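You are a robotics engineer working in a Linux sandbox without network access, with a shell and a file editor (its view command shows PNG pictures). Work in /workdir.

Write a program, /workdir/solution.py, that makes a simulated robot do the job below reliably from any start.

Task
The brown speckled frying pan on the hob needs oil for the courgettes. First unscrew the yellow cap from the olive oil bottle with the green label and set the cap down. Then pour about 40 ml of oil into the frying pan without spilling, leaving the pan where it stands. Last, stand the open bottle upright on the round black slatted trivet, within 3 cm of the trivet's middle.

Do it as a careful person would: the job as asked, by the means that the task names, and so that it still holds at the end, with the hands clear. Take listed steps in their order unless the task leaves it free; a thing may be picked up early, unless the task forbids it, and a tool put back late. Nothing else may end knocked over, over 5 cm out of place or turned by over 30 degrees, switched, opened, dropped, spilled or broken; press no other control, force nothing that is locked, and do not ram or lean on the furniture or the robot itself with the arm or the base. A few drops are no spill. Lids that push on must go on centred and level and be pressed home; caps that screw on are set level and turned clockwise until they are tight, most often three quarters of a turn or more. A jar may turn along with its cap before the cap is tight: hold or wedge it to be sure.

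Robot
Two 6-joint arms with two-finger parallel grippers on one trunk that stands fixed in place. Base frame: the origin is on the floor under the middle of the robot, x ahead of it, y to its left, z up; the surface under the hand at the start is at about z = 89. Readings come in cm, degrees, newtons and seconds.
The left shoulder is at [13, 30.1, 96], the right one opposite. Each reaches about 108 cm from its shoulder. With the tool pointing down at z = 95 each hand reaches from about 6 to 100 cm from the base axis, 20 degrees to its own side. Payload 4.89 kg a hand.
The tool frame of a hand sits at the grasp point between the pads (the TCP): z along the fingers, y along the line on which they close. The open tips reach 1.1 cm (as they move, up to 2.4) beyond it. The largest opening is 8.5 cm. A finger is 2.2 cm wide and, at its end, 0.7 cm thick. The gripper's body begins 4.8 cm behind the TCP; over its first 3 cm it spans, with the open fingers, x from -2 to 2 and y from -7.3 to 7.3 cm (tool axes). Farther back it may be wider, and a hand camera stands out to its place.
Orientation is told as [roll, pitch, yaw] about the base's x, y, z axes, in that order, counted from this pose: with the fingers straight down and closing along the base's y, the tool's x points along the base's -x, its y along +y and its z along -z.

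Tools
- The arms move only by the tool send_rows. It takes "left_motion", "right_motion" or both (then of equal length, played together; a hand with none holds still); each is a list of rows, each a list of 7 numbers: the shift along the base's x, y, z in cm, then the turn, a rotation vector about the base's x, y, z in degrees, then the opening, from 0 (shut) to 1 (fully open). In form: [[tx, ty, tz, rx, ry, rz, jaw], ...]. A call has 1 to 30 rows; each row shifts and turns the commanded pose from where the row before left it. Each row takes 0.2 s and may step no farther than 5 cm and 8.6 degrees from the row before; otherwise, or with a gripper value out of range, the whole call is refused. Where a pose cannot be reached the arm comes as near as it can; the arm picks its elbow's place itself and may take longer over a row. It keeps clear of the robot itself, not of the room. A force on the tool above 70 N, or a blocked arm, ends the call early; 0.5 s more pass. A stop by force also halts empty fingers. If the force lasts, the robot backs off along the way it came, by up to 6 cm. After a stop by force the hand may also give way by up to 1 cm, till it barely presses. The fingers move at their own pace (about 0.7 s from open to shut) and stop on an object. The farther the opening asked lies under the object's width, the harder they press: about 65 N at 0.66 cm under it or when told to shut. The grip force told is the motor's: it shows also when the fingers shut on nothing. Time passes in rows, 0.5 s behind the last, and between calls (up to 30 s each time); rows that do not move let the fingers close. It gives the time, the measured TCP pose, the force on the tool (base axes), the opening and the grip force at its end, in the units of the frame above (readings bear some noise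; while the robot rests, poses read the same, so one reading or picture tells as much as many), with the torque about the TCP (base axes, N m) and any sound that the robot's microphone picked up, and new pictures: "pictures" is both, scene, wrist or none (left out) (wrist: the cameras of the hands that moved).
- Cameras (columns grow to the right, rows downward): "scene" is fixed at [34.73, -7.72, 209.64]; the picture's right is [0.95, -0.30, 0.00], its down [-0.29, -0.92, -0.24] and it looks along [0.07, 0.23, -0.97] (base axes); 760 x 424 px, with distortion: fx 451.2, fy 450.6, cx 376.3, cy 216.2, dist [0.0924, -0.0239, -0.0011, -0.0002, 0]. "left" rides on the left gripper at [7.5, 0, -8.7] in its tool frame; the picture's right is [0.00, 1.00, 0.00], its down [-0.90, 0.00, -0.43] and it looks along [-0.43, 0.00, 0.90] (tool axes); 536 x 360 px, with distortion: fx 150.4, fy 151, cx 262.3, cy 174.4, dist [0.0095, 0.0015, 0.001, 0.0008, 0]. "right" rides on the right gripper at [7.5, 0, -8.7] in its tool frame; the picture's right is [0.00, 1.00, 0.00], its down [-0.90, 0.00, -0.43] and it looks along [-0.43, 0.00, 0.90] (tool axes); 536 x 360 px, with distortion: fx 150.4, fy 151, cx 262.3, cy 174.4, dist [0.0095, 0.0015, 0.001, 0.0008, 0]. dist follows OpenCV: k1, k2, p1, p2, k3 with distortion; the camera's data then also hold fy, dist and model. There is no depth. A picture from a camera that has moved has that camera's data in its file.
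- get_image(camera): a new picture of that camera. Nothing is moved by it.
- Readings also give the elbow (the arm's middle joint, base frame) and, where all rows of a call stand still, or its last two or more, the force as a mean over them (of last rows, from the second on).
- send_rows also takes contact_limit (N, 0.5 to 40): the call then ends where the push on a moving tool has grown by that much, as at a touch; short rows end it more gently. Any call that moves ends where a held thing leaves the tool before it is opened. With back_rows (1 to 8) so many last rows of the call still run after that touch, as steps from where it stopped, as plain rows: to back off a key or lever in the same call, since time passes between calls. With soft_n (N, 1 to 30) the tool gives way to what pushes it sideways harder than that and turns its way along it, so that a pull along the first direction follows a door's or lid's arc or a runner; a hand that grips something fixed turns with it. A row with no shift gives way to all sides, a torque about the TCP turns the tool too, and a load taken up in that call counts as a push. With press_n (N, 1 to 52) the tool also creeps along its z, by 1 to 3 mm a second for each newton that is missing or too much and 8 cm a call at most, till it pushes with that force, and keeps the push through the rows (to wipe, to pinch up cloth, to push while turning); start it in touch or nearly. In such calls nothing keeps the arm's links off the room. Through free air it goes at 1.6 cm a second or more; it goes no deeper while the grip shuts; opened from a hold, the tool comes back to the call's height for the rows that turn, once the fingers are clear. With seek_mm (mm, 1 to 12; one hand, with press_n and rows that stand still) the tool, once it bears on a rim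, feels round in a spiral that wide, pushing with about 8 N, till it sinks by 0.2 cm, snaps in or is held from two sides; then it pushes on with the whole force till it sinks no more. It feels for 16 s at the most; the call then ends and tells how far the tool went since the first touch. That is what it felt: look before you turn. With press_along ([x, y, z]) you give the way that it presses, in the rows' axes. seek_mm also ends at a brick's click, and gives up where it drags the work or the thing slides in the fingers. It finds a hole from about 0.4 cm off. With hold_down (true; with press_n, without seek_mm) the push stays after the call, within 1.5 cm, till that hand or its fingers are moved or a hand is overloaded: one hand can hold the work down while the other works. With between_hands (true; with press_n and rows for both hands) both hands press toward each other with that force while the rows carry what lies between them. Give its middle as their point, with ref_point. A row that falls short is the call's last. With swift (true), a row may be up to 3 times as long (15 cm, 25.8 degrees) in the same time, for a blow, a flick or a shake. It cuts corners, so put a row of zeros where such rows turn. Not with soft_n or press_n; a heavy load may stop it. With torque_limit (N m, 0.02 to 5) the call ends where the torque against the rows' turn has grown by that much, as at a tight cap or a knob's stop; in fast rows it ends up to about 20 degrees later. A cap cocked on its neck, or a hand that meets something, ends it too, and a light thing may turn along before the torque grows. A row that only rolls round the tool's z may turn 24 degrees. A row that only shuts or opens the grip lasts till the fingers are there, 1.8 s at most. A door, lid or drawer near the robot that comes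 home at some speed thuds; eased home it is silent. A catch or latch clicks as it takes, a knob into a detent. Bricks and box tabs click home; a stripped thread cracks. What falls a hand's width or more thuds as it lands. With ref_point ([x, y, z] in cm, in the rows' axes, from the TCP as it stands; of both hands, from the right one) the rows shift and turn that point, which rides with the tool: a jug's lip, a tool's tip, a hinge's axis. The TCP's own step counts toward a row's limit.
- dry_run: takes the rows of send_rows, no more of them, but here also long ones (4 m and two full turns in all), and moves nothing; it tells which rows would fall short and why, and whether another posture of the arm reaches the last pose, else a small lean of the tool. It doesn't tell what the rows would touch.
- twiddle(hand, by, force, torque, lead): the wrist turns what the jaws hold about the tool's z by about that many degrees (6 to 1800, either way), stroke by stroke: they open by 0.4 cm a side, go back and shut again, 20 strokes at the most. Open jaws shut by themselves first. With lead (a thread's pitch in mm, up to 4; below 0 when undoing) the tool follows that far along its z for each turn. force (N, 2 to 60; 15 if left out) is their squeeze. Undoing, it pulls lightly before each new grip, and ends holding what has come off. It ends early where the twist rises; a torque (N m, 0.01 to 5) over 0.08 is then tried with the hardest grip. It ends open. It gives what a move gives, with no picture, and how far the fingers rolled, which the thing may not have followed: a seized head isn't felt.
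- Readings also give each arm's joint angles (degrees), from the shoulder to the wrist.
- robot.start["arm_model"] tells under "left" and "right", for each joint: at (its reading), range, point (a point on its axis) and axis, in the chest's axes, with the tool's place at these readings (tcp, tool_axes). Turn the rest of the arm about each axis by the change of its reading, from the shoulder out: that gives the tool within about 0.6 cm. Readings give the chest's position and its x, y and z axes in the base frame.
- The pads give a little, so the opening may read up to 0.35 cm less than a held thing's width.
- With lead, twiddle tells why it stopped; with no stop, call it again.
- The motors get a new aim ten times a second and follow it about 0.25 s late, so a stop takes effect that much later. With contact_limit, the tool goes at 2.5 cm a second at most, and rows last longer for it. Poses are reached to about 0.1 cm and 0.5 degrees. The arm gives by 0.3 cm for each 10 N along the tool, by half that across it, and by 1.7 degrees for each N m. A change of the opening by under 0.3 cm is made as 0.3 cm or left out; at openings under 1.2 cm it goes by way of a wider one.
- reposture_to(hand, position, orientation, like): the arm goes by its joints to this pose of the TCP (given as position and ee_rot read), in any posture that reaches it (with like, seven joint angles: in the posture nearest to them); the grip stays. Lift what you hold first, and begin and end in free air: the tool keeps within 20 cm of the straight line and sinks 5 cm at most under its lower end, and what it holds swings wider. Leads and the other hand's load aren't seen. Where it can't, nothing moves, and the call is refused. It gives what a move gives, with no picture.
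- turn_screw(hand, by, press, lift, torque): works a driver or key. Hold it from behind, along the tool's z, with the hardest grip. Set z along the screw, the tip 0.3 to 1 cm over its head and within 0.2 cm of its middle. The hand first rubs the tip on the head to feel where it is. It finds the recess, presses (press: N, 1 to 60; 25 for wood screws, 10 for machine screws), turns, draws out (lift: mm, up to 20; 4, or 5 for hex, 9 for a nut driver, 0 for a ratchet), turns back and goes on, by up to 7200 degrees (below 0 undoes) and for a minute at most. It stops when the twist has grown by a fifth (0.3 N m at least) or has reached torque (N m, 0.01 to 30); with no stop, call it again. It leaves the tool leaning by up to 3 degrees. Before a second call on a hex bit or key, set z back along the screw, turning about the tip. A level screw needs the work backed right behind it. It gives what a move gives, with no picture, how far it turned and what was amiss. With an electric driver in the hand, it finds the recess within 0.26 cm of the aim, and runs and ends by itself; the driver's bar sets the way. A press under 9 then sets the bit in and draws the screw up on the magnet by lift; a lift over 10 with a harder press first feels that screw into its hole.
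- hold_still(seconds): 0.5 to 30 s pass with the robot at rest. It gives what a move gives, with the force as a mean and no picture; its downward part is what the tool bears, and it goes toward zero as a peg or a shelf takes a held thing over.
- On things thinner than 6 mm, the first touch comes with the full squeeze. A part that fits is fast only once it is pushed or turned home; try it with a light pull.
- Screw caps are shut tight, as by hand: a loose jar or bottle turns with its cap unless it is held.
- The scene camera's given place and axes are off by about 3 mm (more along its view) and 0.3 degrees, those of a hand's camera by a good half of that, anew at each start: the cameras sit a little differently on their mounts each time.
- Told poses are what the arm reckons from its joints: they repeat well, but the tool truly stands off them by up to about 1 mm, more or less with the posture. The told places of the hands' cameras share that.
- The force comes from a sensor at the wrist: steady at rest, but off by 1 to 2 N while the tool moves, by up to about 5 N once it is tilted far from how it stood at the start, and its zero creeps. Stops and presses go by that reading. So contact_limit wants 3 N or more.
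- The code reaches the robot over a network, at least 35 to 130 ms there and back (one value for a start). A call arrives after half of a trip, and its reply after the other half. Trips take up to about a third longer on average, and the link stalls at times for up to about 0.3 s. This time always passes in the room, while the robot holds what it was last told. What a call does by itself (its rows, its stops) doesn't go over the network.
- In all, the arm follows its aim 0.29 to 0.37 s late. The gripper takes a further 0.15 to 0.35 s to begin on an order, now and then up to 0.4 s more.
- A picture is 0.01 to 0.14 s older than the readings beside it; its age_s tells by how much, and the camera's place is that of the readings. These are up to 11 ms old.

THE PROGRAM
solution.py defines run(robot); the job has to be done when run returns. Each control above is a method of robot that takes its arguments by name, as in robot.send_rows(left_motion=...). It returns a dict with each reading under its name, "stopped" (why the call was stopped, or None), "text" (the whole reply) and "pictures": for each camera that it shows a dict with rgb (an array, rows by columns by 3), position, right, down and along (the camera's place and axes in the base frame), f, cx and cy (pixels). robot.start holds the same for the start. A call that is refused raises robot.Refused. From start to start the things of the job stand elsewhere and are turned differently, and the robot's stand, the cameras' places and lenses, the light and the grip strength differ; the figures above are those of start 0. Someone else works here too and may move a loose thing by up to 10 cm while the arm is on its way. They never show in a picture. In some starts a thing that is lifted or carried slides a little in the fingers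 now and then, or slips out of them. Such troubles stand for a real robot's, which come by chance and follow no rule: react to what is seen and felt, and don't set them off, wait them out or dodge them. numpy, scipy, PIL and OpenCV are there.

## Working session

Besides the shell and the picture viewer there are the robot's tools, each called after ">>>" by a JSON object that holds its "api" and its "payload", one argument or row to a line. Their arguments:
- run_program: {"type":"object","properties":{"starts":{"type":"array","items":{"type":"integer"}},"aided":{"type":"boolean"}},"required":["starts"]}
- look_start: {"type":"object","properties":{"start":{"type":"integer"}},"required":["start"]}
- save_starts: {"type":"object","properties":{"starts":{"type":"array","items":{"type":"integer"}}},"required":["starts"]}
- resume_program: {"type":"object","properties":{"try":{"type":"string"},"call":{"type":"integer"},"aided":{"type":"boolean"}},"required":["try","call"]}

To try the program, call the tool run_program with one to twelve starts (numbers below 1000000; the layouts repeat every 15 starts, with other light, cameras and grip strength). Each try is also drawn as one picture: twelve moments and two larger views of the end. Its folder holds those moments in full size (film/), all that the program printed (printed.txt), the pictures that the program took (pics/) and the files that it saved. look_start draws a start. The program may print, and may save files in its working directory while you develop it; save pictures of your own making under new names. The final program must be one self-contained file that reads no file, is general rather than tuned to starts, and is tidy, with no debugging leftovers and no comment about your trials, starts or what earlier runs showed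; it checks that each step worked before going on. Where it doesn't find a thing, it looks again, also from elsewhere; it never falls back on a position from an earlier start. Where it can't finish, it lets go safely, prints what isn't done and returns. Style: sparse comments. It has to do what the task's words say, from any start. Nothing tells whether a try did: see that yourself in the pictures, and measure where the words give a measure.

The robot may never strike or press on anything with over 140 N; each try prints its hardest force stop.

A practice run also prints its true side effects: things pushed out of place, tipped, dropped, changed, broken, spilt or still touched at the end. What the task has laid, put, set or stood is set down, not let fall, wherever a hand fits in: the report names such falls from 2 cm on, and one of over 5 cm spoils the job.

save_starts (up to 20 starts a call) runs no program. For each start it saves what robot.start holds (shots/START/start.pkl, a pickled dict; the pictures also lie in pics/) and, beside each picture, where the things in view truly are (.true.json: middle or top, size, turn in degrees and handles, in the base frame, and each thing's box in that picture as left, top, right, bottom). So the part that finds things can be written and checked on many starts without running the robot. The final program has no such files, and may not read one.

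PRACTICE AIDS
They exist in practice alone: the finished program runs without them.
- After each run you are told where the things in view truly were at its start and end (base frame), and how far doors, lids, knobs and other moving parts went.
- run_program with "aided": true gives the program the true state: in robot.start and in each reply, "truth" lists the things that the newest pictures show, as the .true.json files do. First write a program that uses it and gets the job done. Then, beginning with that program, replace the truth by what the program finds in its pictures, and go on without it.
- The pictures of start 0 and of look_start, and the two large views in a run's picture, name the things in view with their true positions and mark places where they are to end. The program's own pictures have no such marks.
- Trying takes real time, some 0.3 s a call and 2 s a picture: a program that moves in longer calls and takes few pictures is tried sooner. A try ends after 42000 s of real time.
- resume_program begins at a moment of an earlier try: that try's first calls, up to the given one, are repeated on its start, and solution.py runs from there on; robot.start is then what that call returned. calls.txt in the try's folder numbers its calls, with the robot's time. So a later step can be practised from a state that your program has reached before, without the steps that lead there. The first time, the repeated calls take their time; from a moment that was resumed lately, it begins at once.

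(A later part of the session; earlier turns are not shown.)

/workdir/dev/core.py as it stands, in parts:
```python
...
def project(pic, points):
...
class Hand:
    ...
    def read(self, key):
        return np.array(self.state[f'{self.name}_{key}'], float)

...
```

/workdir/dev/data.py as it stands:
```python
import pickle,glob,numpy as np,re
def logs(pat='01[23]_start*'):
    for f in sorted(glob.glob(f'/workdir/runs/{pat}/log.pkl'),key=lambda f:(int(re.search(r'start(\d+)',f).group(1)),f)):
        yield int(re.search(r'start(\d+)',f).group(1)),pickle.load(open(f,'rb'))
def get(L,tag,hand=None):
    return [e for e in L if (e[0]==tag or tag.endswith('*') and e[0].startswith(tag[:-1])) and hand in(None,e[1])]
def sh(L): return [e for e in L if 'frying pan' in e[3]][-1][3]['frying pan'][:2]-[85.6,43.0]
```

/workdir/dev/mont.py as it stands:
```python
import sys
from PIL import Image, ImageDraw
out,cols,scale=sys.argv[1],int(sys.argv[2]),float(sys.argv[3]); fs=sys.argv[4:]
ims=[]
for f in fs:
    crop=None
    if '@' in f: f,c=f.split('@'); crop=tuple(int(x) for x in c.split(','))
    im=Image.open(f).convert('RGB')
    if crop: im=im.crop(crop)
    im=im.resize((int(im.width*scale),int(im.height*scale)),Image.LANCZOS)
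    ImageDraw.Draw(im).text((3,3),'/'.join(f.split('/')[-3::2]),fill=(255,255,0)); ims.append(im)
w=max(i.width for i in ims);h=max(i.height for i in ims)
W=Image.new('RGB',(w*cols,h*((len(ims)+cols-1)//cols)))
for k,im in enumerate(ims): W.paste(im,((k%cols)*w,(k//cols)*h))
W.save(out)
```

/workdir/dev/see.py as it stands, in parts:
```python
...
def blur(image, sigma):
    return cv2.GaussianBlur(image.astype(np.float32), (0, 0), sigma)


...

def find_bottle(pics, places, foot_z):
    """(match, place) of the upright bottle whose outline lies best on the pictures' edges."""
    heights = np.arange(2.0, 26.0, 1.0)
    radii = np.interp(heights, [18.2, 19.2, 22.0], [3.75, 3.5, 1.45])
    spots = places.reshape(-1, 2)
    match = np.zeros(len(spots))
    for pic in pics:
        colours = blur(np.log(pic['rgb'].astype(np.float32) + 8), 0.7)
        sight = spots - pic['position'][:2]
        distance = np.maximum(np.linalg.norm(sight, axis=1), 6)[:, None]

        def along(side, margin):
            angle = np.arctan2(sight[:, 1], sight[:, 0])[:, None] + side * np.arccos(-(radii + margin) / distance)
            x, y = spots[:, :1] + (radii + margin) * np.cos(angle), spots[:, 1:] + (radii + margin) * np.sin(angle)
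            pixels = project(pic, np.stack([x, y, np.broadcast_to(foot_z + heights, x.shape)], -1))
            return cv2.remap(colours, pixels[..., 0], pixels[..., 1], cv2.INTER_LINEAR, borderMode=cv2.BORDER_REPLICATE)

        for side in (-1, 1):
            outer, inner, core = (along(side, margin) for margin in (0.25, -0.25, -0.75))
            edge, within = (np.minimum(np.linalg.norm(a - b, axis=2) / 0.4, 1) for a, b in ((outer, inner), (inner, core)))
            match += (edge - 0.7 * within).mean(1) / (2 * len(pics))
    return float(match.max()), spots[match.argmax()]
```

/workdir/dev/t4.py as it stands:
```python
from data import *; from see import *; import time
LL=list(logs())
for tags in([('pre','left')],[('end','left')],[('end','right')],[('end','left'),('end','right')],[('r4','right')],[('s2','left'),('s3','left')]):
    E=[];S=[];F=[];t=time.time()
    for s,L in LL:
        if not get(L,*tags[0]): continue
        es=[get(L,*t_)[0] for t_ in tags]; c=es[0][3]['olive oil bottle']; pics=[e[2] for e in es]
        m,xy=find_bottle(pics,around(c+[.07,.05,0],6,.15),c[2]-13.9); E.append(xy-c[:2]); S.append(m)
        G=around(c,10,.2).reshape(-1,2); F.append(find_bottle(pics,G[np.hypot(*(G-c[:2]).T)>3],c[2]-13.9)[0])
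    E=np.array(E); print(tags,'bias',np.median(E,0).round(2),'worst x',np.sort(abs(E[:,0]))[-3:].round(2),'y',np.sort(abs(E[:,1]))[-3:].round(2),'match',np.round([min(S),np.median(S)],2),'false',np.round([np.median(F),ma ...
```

```bash
cd /workdir/dev; python - <<'E'
s=open('see.py').read()
s=s[:s.index('def find_bottle')]+'''def find_bottle(pics, places, foot_z):
    """(match, place) of the upright bottle whose outline runs best along the pictures' edges."""
    heights = np.arange(1.5, 26.0, 0.6)
    radii = np.interp(heights, [18.2, 19.2, 22.0], [3.75, 3.5, 1.45])
    spots = places.reshape(-1, 2)
    match = np.zeros(len(spots))
    for pic in pics:
        colours = blur(np.log(pic['rgb'].astype(np.float32) + 8), 0.7)
        dv, du = np.gradient(colours, axis=(0, 1))
        slope = ((du + 1j * dv) ** 2).sum(2)
        slope /= (du ** 2 + dv ** 2).sum(2) + EPS ** 2
        slope = np.dstack([slope.real, slope.imag]).astype(np.float32)
        sight = spots - pic['position'][:2]
        bearing = np.arctan2(sight[:, 1], sight[:, 0])[:, None]
        spread = np.arccos(-radii / np.maximum(np.linalg.norm(sight, axis=1), 5)[:, None])
        for angle in (bearing - spread, bearing + spread):
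            x, y = spots[:, :1] + radii * np.cos(angle), spots[:, 1:] + radii * np.sin(angle)
            pixels = project(pic, np.stack([x, y, np.broadcast_to(foot_z + heights, x.shape)], -1))
            edge = cv2.remap(slope, pixels[..., 0], pixels[..., 1], cv2.INTER_LINEAR) @ [1, 1j]
            way = np.exp(2j * np.angle(np.gradient(pixels @ [1, 1j], axis=1)))
            match -= (edge / way).real.mean(1) / (2 * len(pics))
    return float(match.max()), spots[match.argmax()]
EPS=0.05
'''
open('see.py','w').write(s)
E
python t4.py; sed -i 's/^EPS=0.05/EPS=0.1/' see.py; python t4.py
```

```text
[('pre', 'left')] bias [0.59 0.05] worst x [1.12 1.57 5.92] y [0.2  0.35 2.35] match [0.52 0.68] false [0.5  0.65] 3
[('end', 'left')] bias [ 0.52 -0.1 ] worst x [1.12 1.57 1.87] y [0.25 0.25 0.7 ] match [0.54 0.66] false [0.51 0.56] 3
[('end', 'right')] bias [-0.08 -0.7 ] worst x [0.23 0.23 0.38] y [0.85 1.15 1.3 ] match [0.57 0.66] false [0.49 0.55] 3
[('end', 'left'), ('end', 'right')] bias [0.07 0.05] worst x [0.37 0.37 0.37] y [0.2  0.2  0.25] match [0.51 0.59] false [0.38 0.44] 5
[('r4', 'right')] bias [0.14 1.18] worst x [0.53 0.67 0.97] y [2.45 2.75 3.2 ] match [0.45 0.56] false [0.49 0.6 ] 3
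[('s2', 'left'), ('s3', 'left')] bias [ 0.07 -0.4 ] worst x [0.38 0.38 0.52] y [1.15 1.3  1.45] match [0.46 0.53] false [0.36 0.47] 6
[('pre', 'left')] bias [0.52 0.05] worst x [0.82 1.12 1.57] y [0.2  0.25 0.35] match [0.45 0.61] false [0.4  0.57] 3
[('end', 'left')] bias [ 0.52 -0.1 ] worst x [0.97 1.12 1.72] y [0.25 0.35 0.4 ] match [0.47 0.57] false [0.41 0.44] 3
[('end', 'right')] bias [-0.08 -0.7 ] worst x [0.23 0.23 0.38] y [0.85 1.3  1.3 ] match [0.5  0.56] false [0.42 0.48] 3
[('end', 'left'), ('end', 'right')] bias [0.07 0.05] worst x [0.37 0.37 0.37] y [0.2 0.2 0.2] match [0.45 0.5 ] false [0.31 0.36] 5
[('r4', 'right')] bias [0.37 1.25] worst x [0.82 0.97 1.42] y [2.75 2.75 4.4 ] match [0.35 0.48] false [0.42 0.51] 3
[('s2', 'left'), ('s3', 'left')] bias [ 0.07 -0.48] worst x [0.38 0.38 0.38] y [1.15 1.3  1.45] match [0.36 0.46] false [0.31 0.4 ] 5
```

```bash
cd /workdir; sed -i 's/^EPS=0.1$//; s/EPS \*\* 2/0.01/; s/\[3.75, 3.5, 1.45\]/[3.68, 3.45, 1.42]/' dev/see.py; tail -9 runs/013_start3/notes.txt | cut -c1-200; tail -8 runs/013_start3/calls.txt; ls runs/013_start3/film; python dev/mont.py /tmp/a.png 2 0.8 $(ls runs/013_start3/film/* | tail -2)
```

```text
beside t 45.6 [44.82, -6.03, 123.95] F [2.3, -2.4, -2.6] w 8.51 q [48, 1, 0, 96, 7, -116, 0] lid [ 46.9   9.  116.1] None
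pre t 57.5 [36.91, 9.93, 101.94] F [3.7, -2.2, -1.7] w 8.51 q [52, -1, 0, 134, 42, -137, 0] lid [ 46.9   9.  116.1] None
sidegrip t 68.7 [46.94, 8.99, 101.98] F [4.0, -1.7, -1.5] w 7.49 q [39, 5, 0, 127, 42, -124, 0] lid [ 46.9   9.  116.1] None
tw t 96.3 [46.72, 9.04, 117.38] F [0.0, 0.0, -0.7] w 3.24 q [40, 21, 0, 60, 81, 90, -151] lid [ 46.9   9.  116.2] it has come off its thread and is still held
cap load 1.21
capup t 98.8 [46.71, 9.04, 121.34] F [-0.3, 0.3, -0.7] w 3.24 q [40, 22, 0, 52, 75, 90, -151] lid [ 46.9   9.  120.9] None
cap place [ 42. -20.]
capdown t 108.8 [42.15, -19.98, 91.36] F [0.2, 0.0, 0.6] w 3.2 q [13, -2, 0, 128, 126, 90, -77] lid [ 42.1 -20.2 120.7] stopped in row 18 (right hand): the force on the tool changed by as much as was 
weight -2.4
53 111.5 s send_rows
54 111.6 s get_image
55 115.8 s send_rows
56 115.9 s get_image
57 117.8 s send_rows
58 118.8 s hold_still
59 118.9 s get_image
60 120.3 s send_rows
00_0s.png
01_6s.png
02_18s.png
03_23s.png
04_35s.png
05_44s.png
06_61s.png
07_67s.png
08_96s.png
09_102s.png
10_116s.png
11_120s.png
```

View /tmp/a.png

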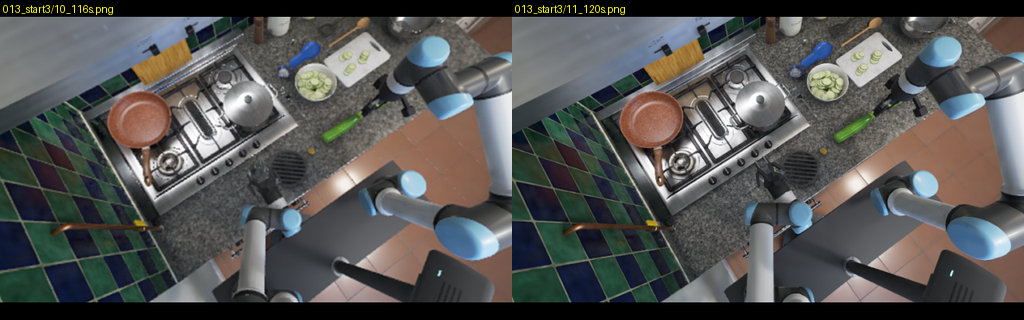

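```bash
cd /workdir/dev; ls -la; cat core.py
```

```text
total 120
drwxr-xr-x 2 agent agent 4096 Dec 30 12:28 .
drwxr-xr-x 7 agent agent 4096 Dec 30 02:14 ..
-rw-r--r-- 1 agent agent 1333 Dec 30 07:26 cal.py
-rw-r--r-- 1 agent agent 1925 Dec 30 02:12 cam.py
-rw-r--r-- 1 agent agent 4000 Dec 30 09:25 core.py
-rw-r--r-- 1 agent agent 8395 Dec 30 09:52 d1.py
-rw-r--r-- 1 agent agent  503 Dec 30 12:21 data.py
-rw-r--r-- 1 agent agent 1128 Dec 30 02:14 e1.py
-rw-r--r-- 1 agent agent 1195 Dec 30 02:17 e2.py
-rw-r--r-- 1 agent agent 1208 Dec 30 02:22 e3.py
-rw-r--r-- 1 agent agent 2435 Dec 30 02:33 e4.py
-rw-r--r-- 1 agent agent  956 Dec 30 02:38 e5.py
-rw-r--r-- 1 agent agent  711 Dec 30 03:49 e6.py
-rw-r--r-- 1 agent agent 1242 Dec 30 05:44 e7.py
-rw-r--r-- 1 agent agent  584 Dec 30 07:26 e8.py
-rw-r--r-- 1 agent agent  927 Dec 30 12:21 flow.py
-rw-r--r-- 1 agent agent 3040 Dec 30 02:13 kin.py
-rw-r--r-- 1 agent agent 2676 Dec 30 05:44 lib.py
-rw-r--r-- 1 agent agent  663 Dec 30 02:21 mont.py
-rw-r--r-- 1 agent agent 1086 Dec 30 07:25 pud.py
-rw-r--r-- 1 agent agent 7235 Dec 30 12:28 see.py
-rw-r--r-- 1 agent agent  700 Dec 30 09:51 show.py
-rw-r--r-- 1 agent agent 1247 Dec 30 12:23 t1.py
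-rw-r--r-- 1 agent agent 1103 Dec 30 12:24 t2.py
-rw-r--r-- 1 agent agent  972 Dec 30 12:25 t3.py
-rw-r--r-- 1 agent agent  868 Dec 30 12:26 t4.py
import warnings

import cv2
import numpy as np
from scipy.spatial.transform import Rotation

UP = np.array([0.0, 0.0, 1.0])
TOOL_DOWN = np.diag([-1.0, 1.0, -1.0])
TOOL_LEVEL = np.array([[0.0, 0.0, 1.0], [0.0, -1.0, 0.0], [1.0, 0.0, 0.0]])


class Trouble(Exception):
    pass


def turn(axes, *angles):
    return Rotation.from_euler(axes, angles if len(angles) > 1 else angles[0], degrees=True).as_matrix()


def from_above(yaw=0.0, pitch=0.0):
    return turn('ZY', yaw, pitch) @ TOOL_DOWN


def from_side(yaw, tilt=0.0, pitch=0.0):
    return turn('ZYX', yaw, pitch, -tilt) @ TOOL_LEVEL


def at(xy, z):
    return np.array([xy[0], xy[1], z], float)


def gap(a, b):
    return float(np.hypot(a[0] - b[0], a[1] - b[1]))


def project(pic, points):
    q = (np.asarray(points, float) - pic['position']) @ np.array([pic['right'], pic['down'], pic['along']]).T
    depth = np.maximum(q[..., 2], 1e-3)
    x, y = q[..., 0] / depth, q[..., 1] / depth
    k1, k2, p1, p2, k3 = pic['dist']
    r2 = np.minimum(x * x + y * y, 9.0)
    gain = 1 + r2 * (k1 + r2 * (k2 + r2 * k3))
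    u = x * gain + 2 * p1 * x * y + p2 * (r2 + 2 * x * x)
    v = y * gain + p1 * (r2 + 2 * y * y) + 2 * p2 * x * y
    pixels = np.stack([pic['f'] * u + pic['cx'], pic['fy'] * v + pic['cy']], -1)
    pixels[(q[..., 2] < 1) | (r2 > 6)] = -1e4
    return pixels.astype(np.float32)


class Hand:
    def __init__(self, robot, name, state):
        self.robot, self.name, self.state = robot, name, state
        self.jaw = 1.0

    def read(self, key):
        return np.array(self.state[f'{self.name}_{key}'], float)

    @property
    def pos(self):
        return self.read('position')

    @property
    def rot(self):
        return turn('xyz', *self.read('ee_rot')) @ TOOL_DOWN

    @property
    def width(self):
        return float(self.read('gripper_width'))

    def call(self, tool, **args):
        self.state.update(getattr(self.robot, tool)(**args))
        return self.state['stopped']

    def rows(self, poses, step=4.0, swing=7.0):
        rows, (p, r) = [], (self.pos, self.rot)
        for pos, rot in poses:
            shift = np.asarray(pos, float) - p
            spin = Rotation.from_matrix(rot @ r.T).as_rotvec(degrees=True)
            n = int(max(1, np.ceil(np.linalg.norm(shift) / step), np.ceil(np.linalg.norm(spin) / swing)))
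            rows += [[*(shift / n), *(spin / n), self.jaw]] * n
            p, r = pos, rot
        return rows

    def send(self, rows, **options):
        for i in range(0, len(rows), 30):
            part = [[float(v) for v in row] for row in rows[i:i + 30]]
            if self.call('send_rows', **{f'{self.name}_motion': part}, **options):
                break
        return self.state['stopped']

    def go(self, *poses, step=4.0, swing=7.0, **options):
        stopped = self.send(self.rows(poses, step, swing), **options)
        if stopped or np.linalg.norm(self.pos - poses[-1][0]) > 1.5:
            raise Trouble(f'the {self.name} hand did not get through ({stopped or "out of reach"})')

    def lower(self, z, force):
        return self.send(self.rows([(at(self.pos, z), self.rot)], step=0.3), contact_limit=force)

    def grip(self, jaw):
        self.jaw = jaw
        self.send([[0, 0, 0, 0, 0, 0, jaw]])

    def load(self):
        self.call('hold_still', seconds=0.5)
        return -self.read('mean force')[2]

    def look(self):
        pic = dict(self.robot.get_image(camera=self.name)['pictures'][self.name])
        pic.update({key: np.array(pic[key], float) for key in ('position', 'right', 'down', 'along')})
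        return pic

    def reposture(self, pos, rot, like):
        with warnings.catch_warnings():
            warnings.simplefilter('ignore')
            angles = Rotation.from_matrix(rot @ TOOL_DOWN.T).as_euler('xyz', degrees=True)
        if self.call('reposture_to', hand=self.name, position=list(pos), orientation=angles.tolist(), like=like):
            raise Trouble(f'the {self.name} arm could not change its posture')
```

```bash
cd /workdir/dev; cat see.py
```

```text
from core import *
COUNTER_Z = 89.0
BOTTLE_R, BOTTLE_H = 3.8, 27.8
CAP_R, CAP_H = 1.55, 2.2
TRIVET_R, TRIVET_H, SLAT_PITCH = 9.0, 1.8, 2.04
PAN_R, PAN_RIM_Z, PAN_FLOOR_Z = 14.15, 98.5, 94.2
CAP_TOP_Z = COUNTER_Z + 28.1
CIRCLE = np.array([[np.cos(a), np.sin(a)] for a in np.linspace(0, 2 * np.pi, 36, endpoint=False)])
# <<<


def back_project(pic, pixel, z):
    lens = np.array([[pic['f'], 0, pic['cx']], [0, pic['fy'], pic['cy']], [0, 0, 1]])
    x, y = cv2.undistortPoints(np.array([[pixel]], float), lens, np.array(pic['dist'], float))[0, 0]
    ray = x * pic['right'] + y * pic['down'] + pic['along']
    return (pic['position'] + ray * (z - pic['position'][2]) / ray[2])[:2]


def grid(xs, ys, res):
    return np.stack(np.meshgrid(np.arange(*xs, res), np.arange(*ys, res), indexing='ij'), -1)


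def around(xy, reach, res):
    return grid((xy[0] - reach, xy[0] + reach + 1e-6), (xy[1] - reach, xy[1] + reach + 1e-6), res)


def top_view(pic, places, z):
    """Log colours of the picture on a level plane, and where that plane is seen past the fingers."""
    pixels = project(pic, np.dstack([places, np.full(places.shape[:2], z)]))
    u, v = pixels[..., 0], pixels[..., 1]
    rgb = cv2.remap(pic['rgb'], u, v, cv2.INTER_CUBIC, borderMode=cv2.BORDER_REPLICATE)
    seen = (u > 2) & (u < pic['rgb'].shape[1] - 3) & (v > 2) & (v < pic['cy'] + 16 + 0.4 * np.maximum(abs(u - pic['cx']) - 90, 0))
    return np.log(rgb.astype(np.float32) + 8), seen


def blur(image, sigma):
    return cv2.GaussianBlur(image.astype(np.float32), (0, 0), sigma)


def outline(pixels):
    hull = cv2.convexHull(pixels.astype(np.float32))
    m = cv2.moments(hull)
    return hull, m['m00'], np.array([m['m10'], m['m01']]) / max(m['m00'], 1e-6)


def find_caps(pic, top_z=CAP_TOP_Z):
    """(overlap, place) of each gold blob that fits a cap at that height, best first."""
    red, green, blue = np.log(blur(pic['rgb'], 0.7) + 8).transpose(2, 0, 1)
    gold = (green - blue > 0.4) & (red - green > -0.03) & (red - green < 0.7 * (green - blue) - 0.04)
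    gold = cv2.morphologyEx(gold.astype(np.uint8), cv2.MORPH_CLOSE, np.ones((3, 3)))
    found = []
    for contour in cv2.findContours(gold, cv2.RETR_EXTERNAL, cv2.CHAIN_APPROX_NONE)[0]:
        blob, area, middle = outline(contour[:, 0])
        if area < 12 or cv2.contourArea(contour) < 0.6 * area:
            continue
        xy = target = back_project(pic, middle, top_z - CAP_H / 2)
        if gap(xy, pic['position']) > 2.2 * (pic['position'][2] - top_z):
            continue
        for _ in range(3):
            rims = [at(p, z) for p in xy + CAP_R * CIRCLE for z in (top_z, top_z - CAP_H)]
            model, model_area, model_middle = outline(project(pic, rims))
            xy = xy + target - back_project(pic, model_middle, top_z - CAP_H / 2)
        shared = cv2.intersectConvexConvex(blob, model)[0]
        found.append((shared / (area + model_area - shared), xy))
    return sorted((f for f in found if f[0] > 0.45), key=lambda f: -f[0])


def find_trivet(pic, places, res=0.25):
    """(match, place) of the best fit of the slatted disc within the given places."""
    def detail(image):
        return blur(image, 0.25 / res) - blur(image, 2.0 / res)

    colours, seen = top_view(pic, places, COUNTER_Z + TRIVET_H)
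    image = np.tanh(detail(colours.mean(2)) / 0.2).astype(np.float32) * seen
    patch = around((0, 0), 11, res)
    radius = np.linalg.norm(patch, axis=2)
    half = len(patch) // 2
    image = cv2.copyMakeBorder(image, half, half, half, half, cv2.BORDER_CONSTANT)
    best = (-1.0, None)
    for way in np.radians(np.arange(0, 180, 4)):
        gaps = (np.cos(2 * np.pi * patch @ [np.cos(way), np.sin(way)] / SLAT_PITCH) < 0) & (radius < TRIVET_R - 0.9)
        model = detail(-1.0 * gaps - 0.5 * (radius < TRIVET_R)) * (radius < 11)
        match = cv2.matchTemplate(image, model, cv2.TM_CCORR) / np.abs(model).sum()
        i = np.unravel_index(match.argmax(), match.shape)
        best = max(best, (float(match[i]), places[i]), key=lambda b: b[0])
    return best


def find_pan(pic, places, res=0.25):
    """(match, middle) of the best fit of the red-brown bowl within the given places."""
    colours, _ = top_view(pic, places, PAN_RIM_Z)
    red, green, blue = blur(colours, 0.4 / res).transpose(2, 0, 1)
    brown = ((red - green > 0.2) & (red - green > 0.85 * (green - blue))).astype(np.float32)
    radius = np.linalg.norm(around((0, 0), PAN_R + 2, res), axis=2)
    inside, rim, outside = radius < PAN_R, abs(radius - PAN_R + 1) < 1, abs(radius - PAN_R - 1) < 1
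    model = 0.3 * inside / inside.sum() + 0.7 * rim / rim.sum() - 0.7 * outside / outside.sum()
    match = cv2.filter2D(brown, -1, model.astype(np.float32), borderType=cv2.BORDER_CONSTANT)
    i = np.unravel_index(match.argmax(), match.shape)
    return float(match[i]), places[i]


def grain(pic, places, z, res):
    colours, seen = top_view(pic, places, z)
    smooth = blur(colours.mean(2), 0.35 / res)
    fine = smooth - cv2.blur(smooth, (7, 1))
    edges = smooth - cv2.blur(smooth, (1, 7))
    return fine / np.sqrt(blur(0.7 * fine ** 2 + 0.3 * edges ** 2, 0.7 / res) + 0.008 ** 2) * seen, blur(colours, 0.4 / res)


def bare_counter(first, second, places, res=0.25):
    """How far each place is from anything but bare counter, whose grain alone matches in two views."""
    (a, colours), (b, _) = (grain(pic, places, COUNTER_Z, res) for pic in (first, second))
    shifts = [np.roll(b, (i, j), (0, 1)) for i in range(-2, 3) for j in range(-2, 3)]
    b = max(shifts, key=lambda moved: (a * moved).sum())
    match = blur(a * b, 1.1 / res)
    other = cv2.morphologyEx((match < 0.24).astype(np.uint8), cv2.MORPH_OPEN, np.ones((9, 9)))
    bare = (other == 0) & (np.ptp(colours, axis=2) < 0.35)
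    return cv2.distanceTransform(np.pad(bare, 1).astype(np.uint8), cv2.DIST_L2, 5)[1:-1, 1:-1] * res, match


def find_bottle(pics, places, foot_z):
    """(match, place) of the upright bottle whose outline runs best along the pictures' edges."""
    heights = np.arange(1.5, 26.0, 0.6)
    radii = np.interp(heights, [18.2, 19.2, 22.0], [3.68, 3.45, 1.42])
    spots = places.reshape(-1, 2)
    match = np.zeros(len(spots))
    for pic in pics:
        colours = blur(np.log(pic['rgb'].astype(np.float32) + 8), 0.7)
        dv, du = np.gradient(colours, axis=(0, 1))
        slope = ((du + 1j * dv) ** 2).sum(2)
        slope /= (du ** 2 + dv ** 2).sum(2) + 0.01
        slope = np.dstack([slope.real, slope.imag]).astype(np.float32)
        sight = spots - pic['position'][:2]
        bearing = np.arctan2(sight[:, 1], sight[:, 0])[:, None]
        spread = np.arccos(-radii / np.maximum(np.linalg.norm(sight, axis=1), 5)[:, None])
        for angle in (bearing - spread, bearing + spread):
            x, y = spots[:, :1] + radii * np.cos(angle), spots[:, 1:] + radii * np.sin(angle)
            pixels = project(pic, np.stack([x, y, np.broadcast_to(foot_z + heights, x.shape)], -1))
            edge = cv2.remap(slope, pixels[..., 0], pixels[..., 1], cv2.INTER_LINEAR) @ [1, 1j]
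            way = np.exp(2j * np.angle(np.gradient(pixels @ [1, 1j], axis=1)))
            match -= (edge / way).real.mean(1) / (2 * len(pics))
    return float(match.max()), spots[match.argmax()]
```

```bash
cd /workdir/dev; cat d1.py; cat data.py show.py
```

```text
import json, builtins
_F=open('notes.txt','w')
def print(*a): builtins.print(*a,file=_F,flush=True)
TR = {}
LOG = []
def _note(r):
    for t in r.get('truth') or []:
        c = t.get('top') or t.get('centre')
        if t['name'] in ('lid', 'trivet', 'frying pan', 'olive oil bottle'):
            if t['name'] in ('trivet', 'frying pan') and t['name'] in TR and gap(c, TR[t['name']]) > 0.3: print('MOVED', t['name'], TR[t['name']], c)
            if t['name'] == 'trivet' and 'top' not in t: c = [c[0], c[1], 90.8]
            TR[t['name']] = np.array(c, float)
            if 'tilt' in t: TR[t['name'] + ' tilt'] = np.array([t['tilt'], t['yaw']])
def look(h, tag):
    r = h.robot.get_image(camera=h.name); _note(r)
    pic = dict(r['pictures'][h.name]); pic.update({k: np.array(pic[k], float) for k in ('position', 'right', 'down', 'along')})
    LOG.append((tag, h.name, pic, {k: v.copy() for k, v in TR.items()}, h.state['clock'], {k: v for k, v in h.state.items() if k not in ('pictures', 'truth', 'text', 'arm_model')}))
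    return pic
def brief(tag, h):
    s = h.state; n = h.name
    print(tag, 't', s['clock'], s[n+'_position'], 'F', s[n+'_contact_force'], 'w', s[n+'_gripper_width'], 'q', np.round(s[n+'_joint angles']).astype(int).tolist(), 'lid', TR.get('lid'), s['stopped'])
PIVOT = np.array([0.0, 13.0])
def level(xy, z):
    return at(xy, z), from_side(np.degrees(np.arctan2(xy[1] - PIVOT[1], xy[0] - PIVOT[0])))
def behind(xy, d):
    u = np.asarray(xy[:2]) - PIVOT
    return np.asarray(xy[:2]) - d * u / np.linalg.norm(u)
def puddle(pic, empty, c):
    g = np.arange(-12, 12, 0.15); X, Y = np.meshgrid(g + c[0], g + c[1], indexing='ij')
    def feat(p):
        uv = project(p, np.stack([X, Y, np.full_like(X, 94.2)], -1))
        im = cv2.GaussianBlur(cv2.remap(p['rgb'], uv[..., 0], uv[..., 1], cv2.INTER_LINEAR).astype(np.float32), (0, 0), 2) + 3
        return np.log(im[..., 1] / im[..., 2]), (im[..., 0] / im[..., 1] > 1.1)
    (f1, m1), (f0, m0) = feat(pic), feat(empty)
    ok = (cv2.erode((m0).astype(np.uint8), np.ones((7, 7))) > 0) & (np.hypot(X - c[0], Y - c[1]) < 11)
    x, y, v = X[ok][::3], Y[ok][::3], np.clip((f1 - f0)[ok][::3], -.1, .3); best = (0, 0, 0, 0)
    for cx in np.arange(-2.5, 2.6, .25) + c[0]:
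        for cy in np.arange(-2.5, 2.6, .25) + c[1]:
            r = np.hypot(x - cx, y - cy); o = np.argsort(r); s = np.cumsum(v[o] - 0.11); k = np.argmax(s)
            if s[k] > best[0]: best = (s[k], cx - c[0], cy - c[1], r[o][k])
    print('   puddle', np.round(best, 2))
    return np.pi * best[3] ** 2 * 0.31 if best[0] > 3 else 0
def work(robot):
    state = dict(robot.start); _note(robot.start)
    L, R = Hand(robot, 'left', state), Hand(robot, 'right', state)
    PARK = (at((38, -34), 128), from_above())
    R.go((at((43, -12), 130), from_above())); look(R, 'r1'); R.go(PARK); look(R, 'r2')
    L.go((at((43, 32), 133), from_above())); look(L, 's1')
    L.go((at((62, 30), 129), from_above(0, -35))); look(L, 'pan')
    L.go((at((43, 15), 133), from_above())); look(L, 's2')
    L.go((at((43, 0), 133), from_above())); look(L, 's3')
    sh = TR['frying pan'][:2] - [85.6, 43.0]; pan = np.array([94.5, 39.6]) + sh
    for _ in range(3):
        cap = TR['lid'].copy(); L.go((at(cap, 127), from_above(90))); look(L, 'hover'); brief('hover', L)
        if gap(cap, TR['lid']) > .3: print('MOVED cap at hover', cap, TR['lid']); continue
        L.go((at(cap, 116.3), from_above(90)), step=2, contact_limit=8); look(L, 'atcap')
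        if gap(cap, TR['lid']) < .3: break
        print('MOVED cap in descent', cap, TR['lid']); L.go((at(cap, 127), from_above(90)))
    look(R, 'r3')
    g = np.stack(np.meshgrid(np.arange(25, 60, .5), np.arange(-30, 25, .5)), -1).reshape(-1, 2)
    ok = (g[:, 0] < 46.2 + sh[0]) & (np.hypot(*(g - TR['trivet'][:2]).T) > 14.3)
    st = g[ok][np.argmin(np.hypot(*(g[ok] - [47, 9]).T))]; print('station', st)
    f0 = L.load(); L.grip(0); look(L, 'held'); brief('capgrip', L)
    t = np.linspace(0, 1, 30)[:, None]; lift = 3.3 if np.hypot(*(cap[:2] + (st - cap[:2]) * t - TR['trivet'][:2]).T).min() < 13.8 else 1.8
    L.go((at(cap, 116.3 + lift), from_above(90)), step=.6); print('weight by cap', L.load() - f0, lift)
    L.go((at(st, 116.3 + lift), from_above(0)), step=1.5, swing=5); look(L, 'carried'); brief('carried', L)
    L.lower(115, 9); brief('down', L); L.grip(1); B = L.pos[:2]
    L.go((at(B, 128), from_above(0))); look(L, 'left-behind')
    L.go((at((38, 10), 130), from_above(0)))
    L.reposture([45, 5, 130], from_side(-20), [37, -12, 0, 99, -4, -107, 0]); look(R, 'r4')
    if gap(B, TR['lid']) > .5: print('MOVED at station', B, TR['lid'])
    B = TR['lid'][:2].copy()
    L.go(level(B + [-2, -15], 124)); brief('beside', L)
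    L.go(level(B + [-2, -15], 102), step=2, contact_limit=10)
    L.go(level(B + [-10, -10], 102), level(behind(B, 10), 102), step=2.5); brief('pre', L)
    R.go((at(B, 127), from_above(90))); look(L, 'pre'); look(R, 'rhover')
    if gap(B, TR['lid']) > .5: print('MOVED at pre', B, TR['lid']); B = TR['lid'][:2].copy(); L.go(level(behind(B, 10), 102))
    L.go(level(B, 102), step=1, contact_limit=4); f0 = L.load(); L.grip(0); brief('sidegrip', L); look(R, 'rhover2')
    R.go((at(TR['lid'], 116.6), from_above(90)), step=2, contact_limit=8); c0 = R.load()
    R.call('twiddle', hand='right', by=-900, force=60, torque=2.5, lead=-3); R.jaw = 0; brief('tw', R)
    R.go((R.pos + 4 * UP, R.rot), step=1); print('cap load', R.load() - c0); look(R, 'capoff'); brief('capup', R)
    ok = (g[:, 0] < 46 + sh[0]) & (g[:, 0] > 27 + sh[0]) & (np.hypot(*(g - TR['trivet'][:2]).T) > 14) & (np.hypot(*(g - B).T) > 16) & (g[:, 1] < B[1] - 14) & ((g[:, 1] > -23 + sh[1]) | (abs(g[:, 0] - 38.6 - sh[0]) > 8.5))
    cp = g[ok][np.argmin(np.hypot(*(g[ok] - [42, -20]).T))]; print('cap place', cp)
    R.go((at(cp, 121), from_above(90))); look(R, 'capover')
    R.go((at(cp, 96), from_above(90))); R.lower(89.5, 4); brief('capdown', R); R.grip(.6)
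    R.go((at(cp, 104), from_above(90))); look(R, 'capset'); R.jaw = 1
    R.go((at(cp, 122), from_above(90)), PARK); look(R, 'r5')
    L.go(level(B, 104), step=1); W = L.load() - f0; print('weight', W); look(L, 'lifted')
    lane = pan[1] - 15
    L.go(level(B, 108), level((52, max(B[1], 14)), 118), (at((62, lane), 121), from_side(-5)), (at((pan[0] - 18, lane), 121), from_side(-12)), step=2.5); brief('lane', L)
    aim = pan + [-1.5, -0.5]
    def over(tilt, pitch, back, z):
        rot = from_side(-12, tilt, pitch)
        return at(aim - back * np.array([.978, -.208]) - 14.8 * rot[:2, 0], z), rot
    L.go(over(50, 10, 12, 116), step=2.5, swing=5); look(L, 'pan2')
    LOOK = over(58, 20, 4, 110.5)
    L.go(LOOK, step=2, swing=5); L.load(); empty = look(L, 'empty'); brief('look', L)
    th = float(np.clip(91.5 - (W - 7.15) * 5 - 7, 64, 100)); V = 0
    for k in range(22):
        still = [[0, 0, 0, 0, 0, 0, 0]]
        rows = L.rows([over(th - 9, 8, 0, 108.5)], 2, 7); n = len(rows)
        allr = L.rows([over(th - 9, 8, 0, 108.5), over(th, 8, 0, 108.5), over(th - 9, 8, 0, 108.5), LOOK], 2, 7)
        m = len(L.rows([over(th - 9, 8, 0, 108.5), over(th, 8, 0, 108.5)], 2, 7))
        st_ = L.send(allr[:m] + still * 8 + allr[m:] + still * 2)
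        pic = look(L, 'pulse %.2f' % th); v = puddle(pic, empty, aim); print('PULSE', round(th, 2), round(v, 1), L.width, L.read('mean force')[2], state['clock'], st_)
        if st_: raise Trouble(st_)
        dv = v - V; V = v
        if V > 37: break
        want = min(14, 40 - V)
        th += 2 if V == 0 else np.clip((want - dv) / 6 + dv / 25, -3, 2.5)
    L.go(over(50, 10, 12, 116), step=2.5, swing=5); look(L, 'pan3')
    L.go((at((pan[0] - 18, lane), 121), from_side(-12)), (at((62, lane), 121), from_side(-5)), level((52, max(B[1], 14)), 118), level(B, 107), step=2.5)
    for _ in range(3):
        T = TR['trivet'].copy()
        R.go((at((T[0] + 4, T[1] - 25), 122), from_above())); look(R, 'triv1')
        L.go(level(T, 106.5), step=2); look(R, 'triv2')
        if gap(T, TR['trivet']) < .5: break
    L.lower(102, 6); brief('ontrivet', L); look(R, 'triv3'); L.grip(1)
    L.go(level(behind(T, 10), L.pos[2]), step=1.5); look(L, 'end'); look(R, 'end'); brief('end', L); print(TR)
def run(robot):
    import pickle, traceback
    try: work(robot)
    except Exception: builtins.print(traceback.format_exc()[-500:])
    pickle.dump(LOG, open('log.pkl', 'wb'))
import pickle,glob,numpy as np,re
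def logs(pat='01[23]_start*'):
    for f in sorted(glob.glob(f'/workdir/runs/{pat}/log.pkl'),key=lambda f:(int(re.search(r'start(\d+)',f).group(1)),f)):
        yield int(re.search(r'start(\d+)',f).group(1)),pickle.load(open(f,'rb'))
def get(L,tag,hand=None):
    return [e for e in L if (e[0]==tag or tag.endswith('*') and e[0].startswith(tag[:-1])) and hand in(None,e[1])]
def sh(L): return [e for e in L if 'frying pan' in e[3]][-1][3]['frying pan'][:2]-[85.6,43.0]
import sys,pickle,numpy as np,cv2
cols,scale=int(sys.argv[1]),float(sys.argv[2]); ims=[]
for a in sys.argv[3:]:
    run,tags=a.split(':'); L=pickle.load(open(f'/workdir/runs/{run}/log.pkl','rb'))
    for t in tags.split(','):
        for i,e in enumerate(L):
            if str(i)==t or e[0]==t or (t.endswith('*') and e[0].startswith(t[:-1])):
                im=cv2.resize(e[2]['rgb'][...,::-1],None,fx=scale,fy=scale,interpolation=cv2.INTER_AREA).copy()
                cv2.putText(im,f'{run} {i} {e[0]} {e[1][0]}',(3,12),0,.42,(0,255,255),1); ims.append(im)
while len(ims)%cols: ims.append(ims[0]*0)
cv2.imwrite('/tmp/a.png',np.vstack([np.hstack(ims[i:i+cols]) for i in range(0,len(ims),cols)]))
```

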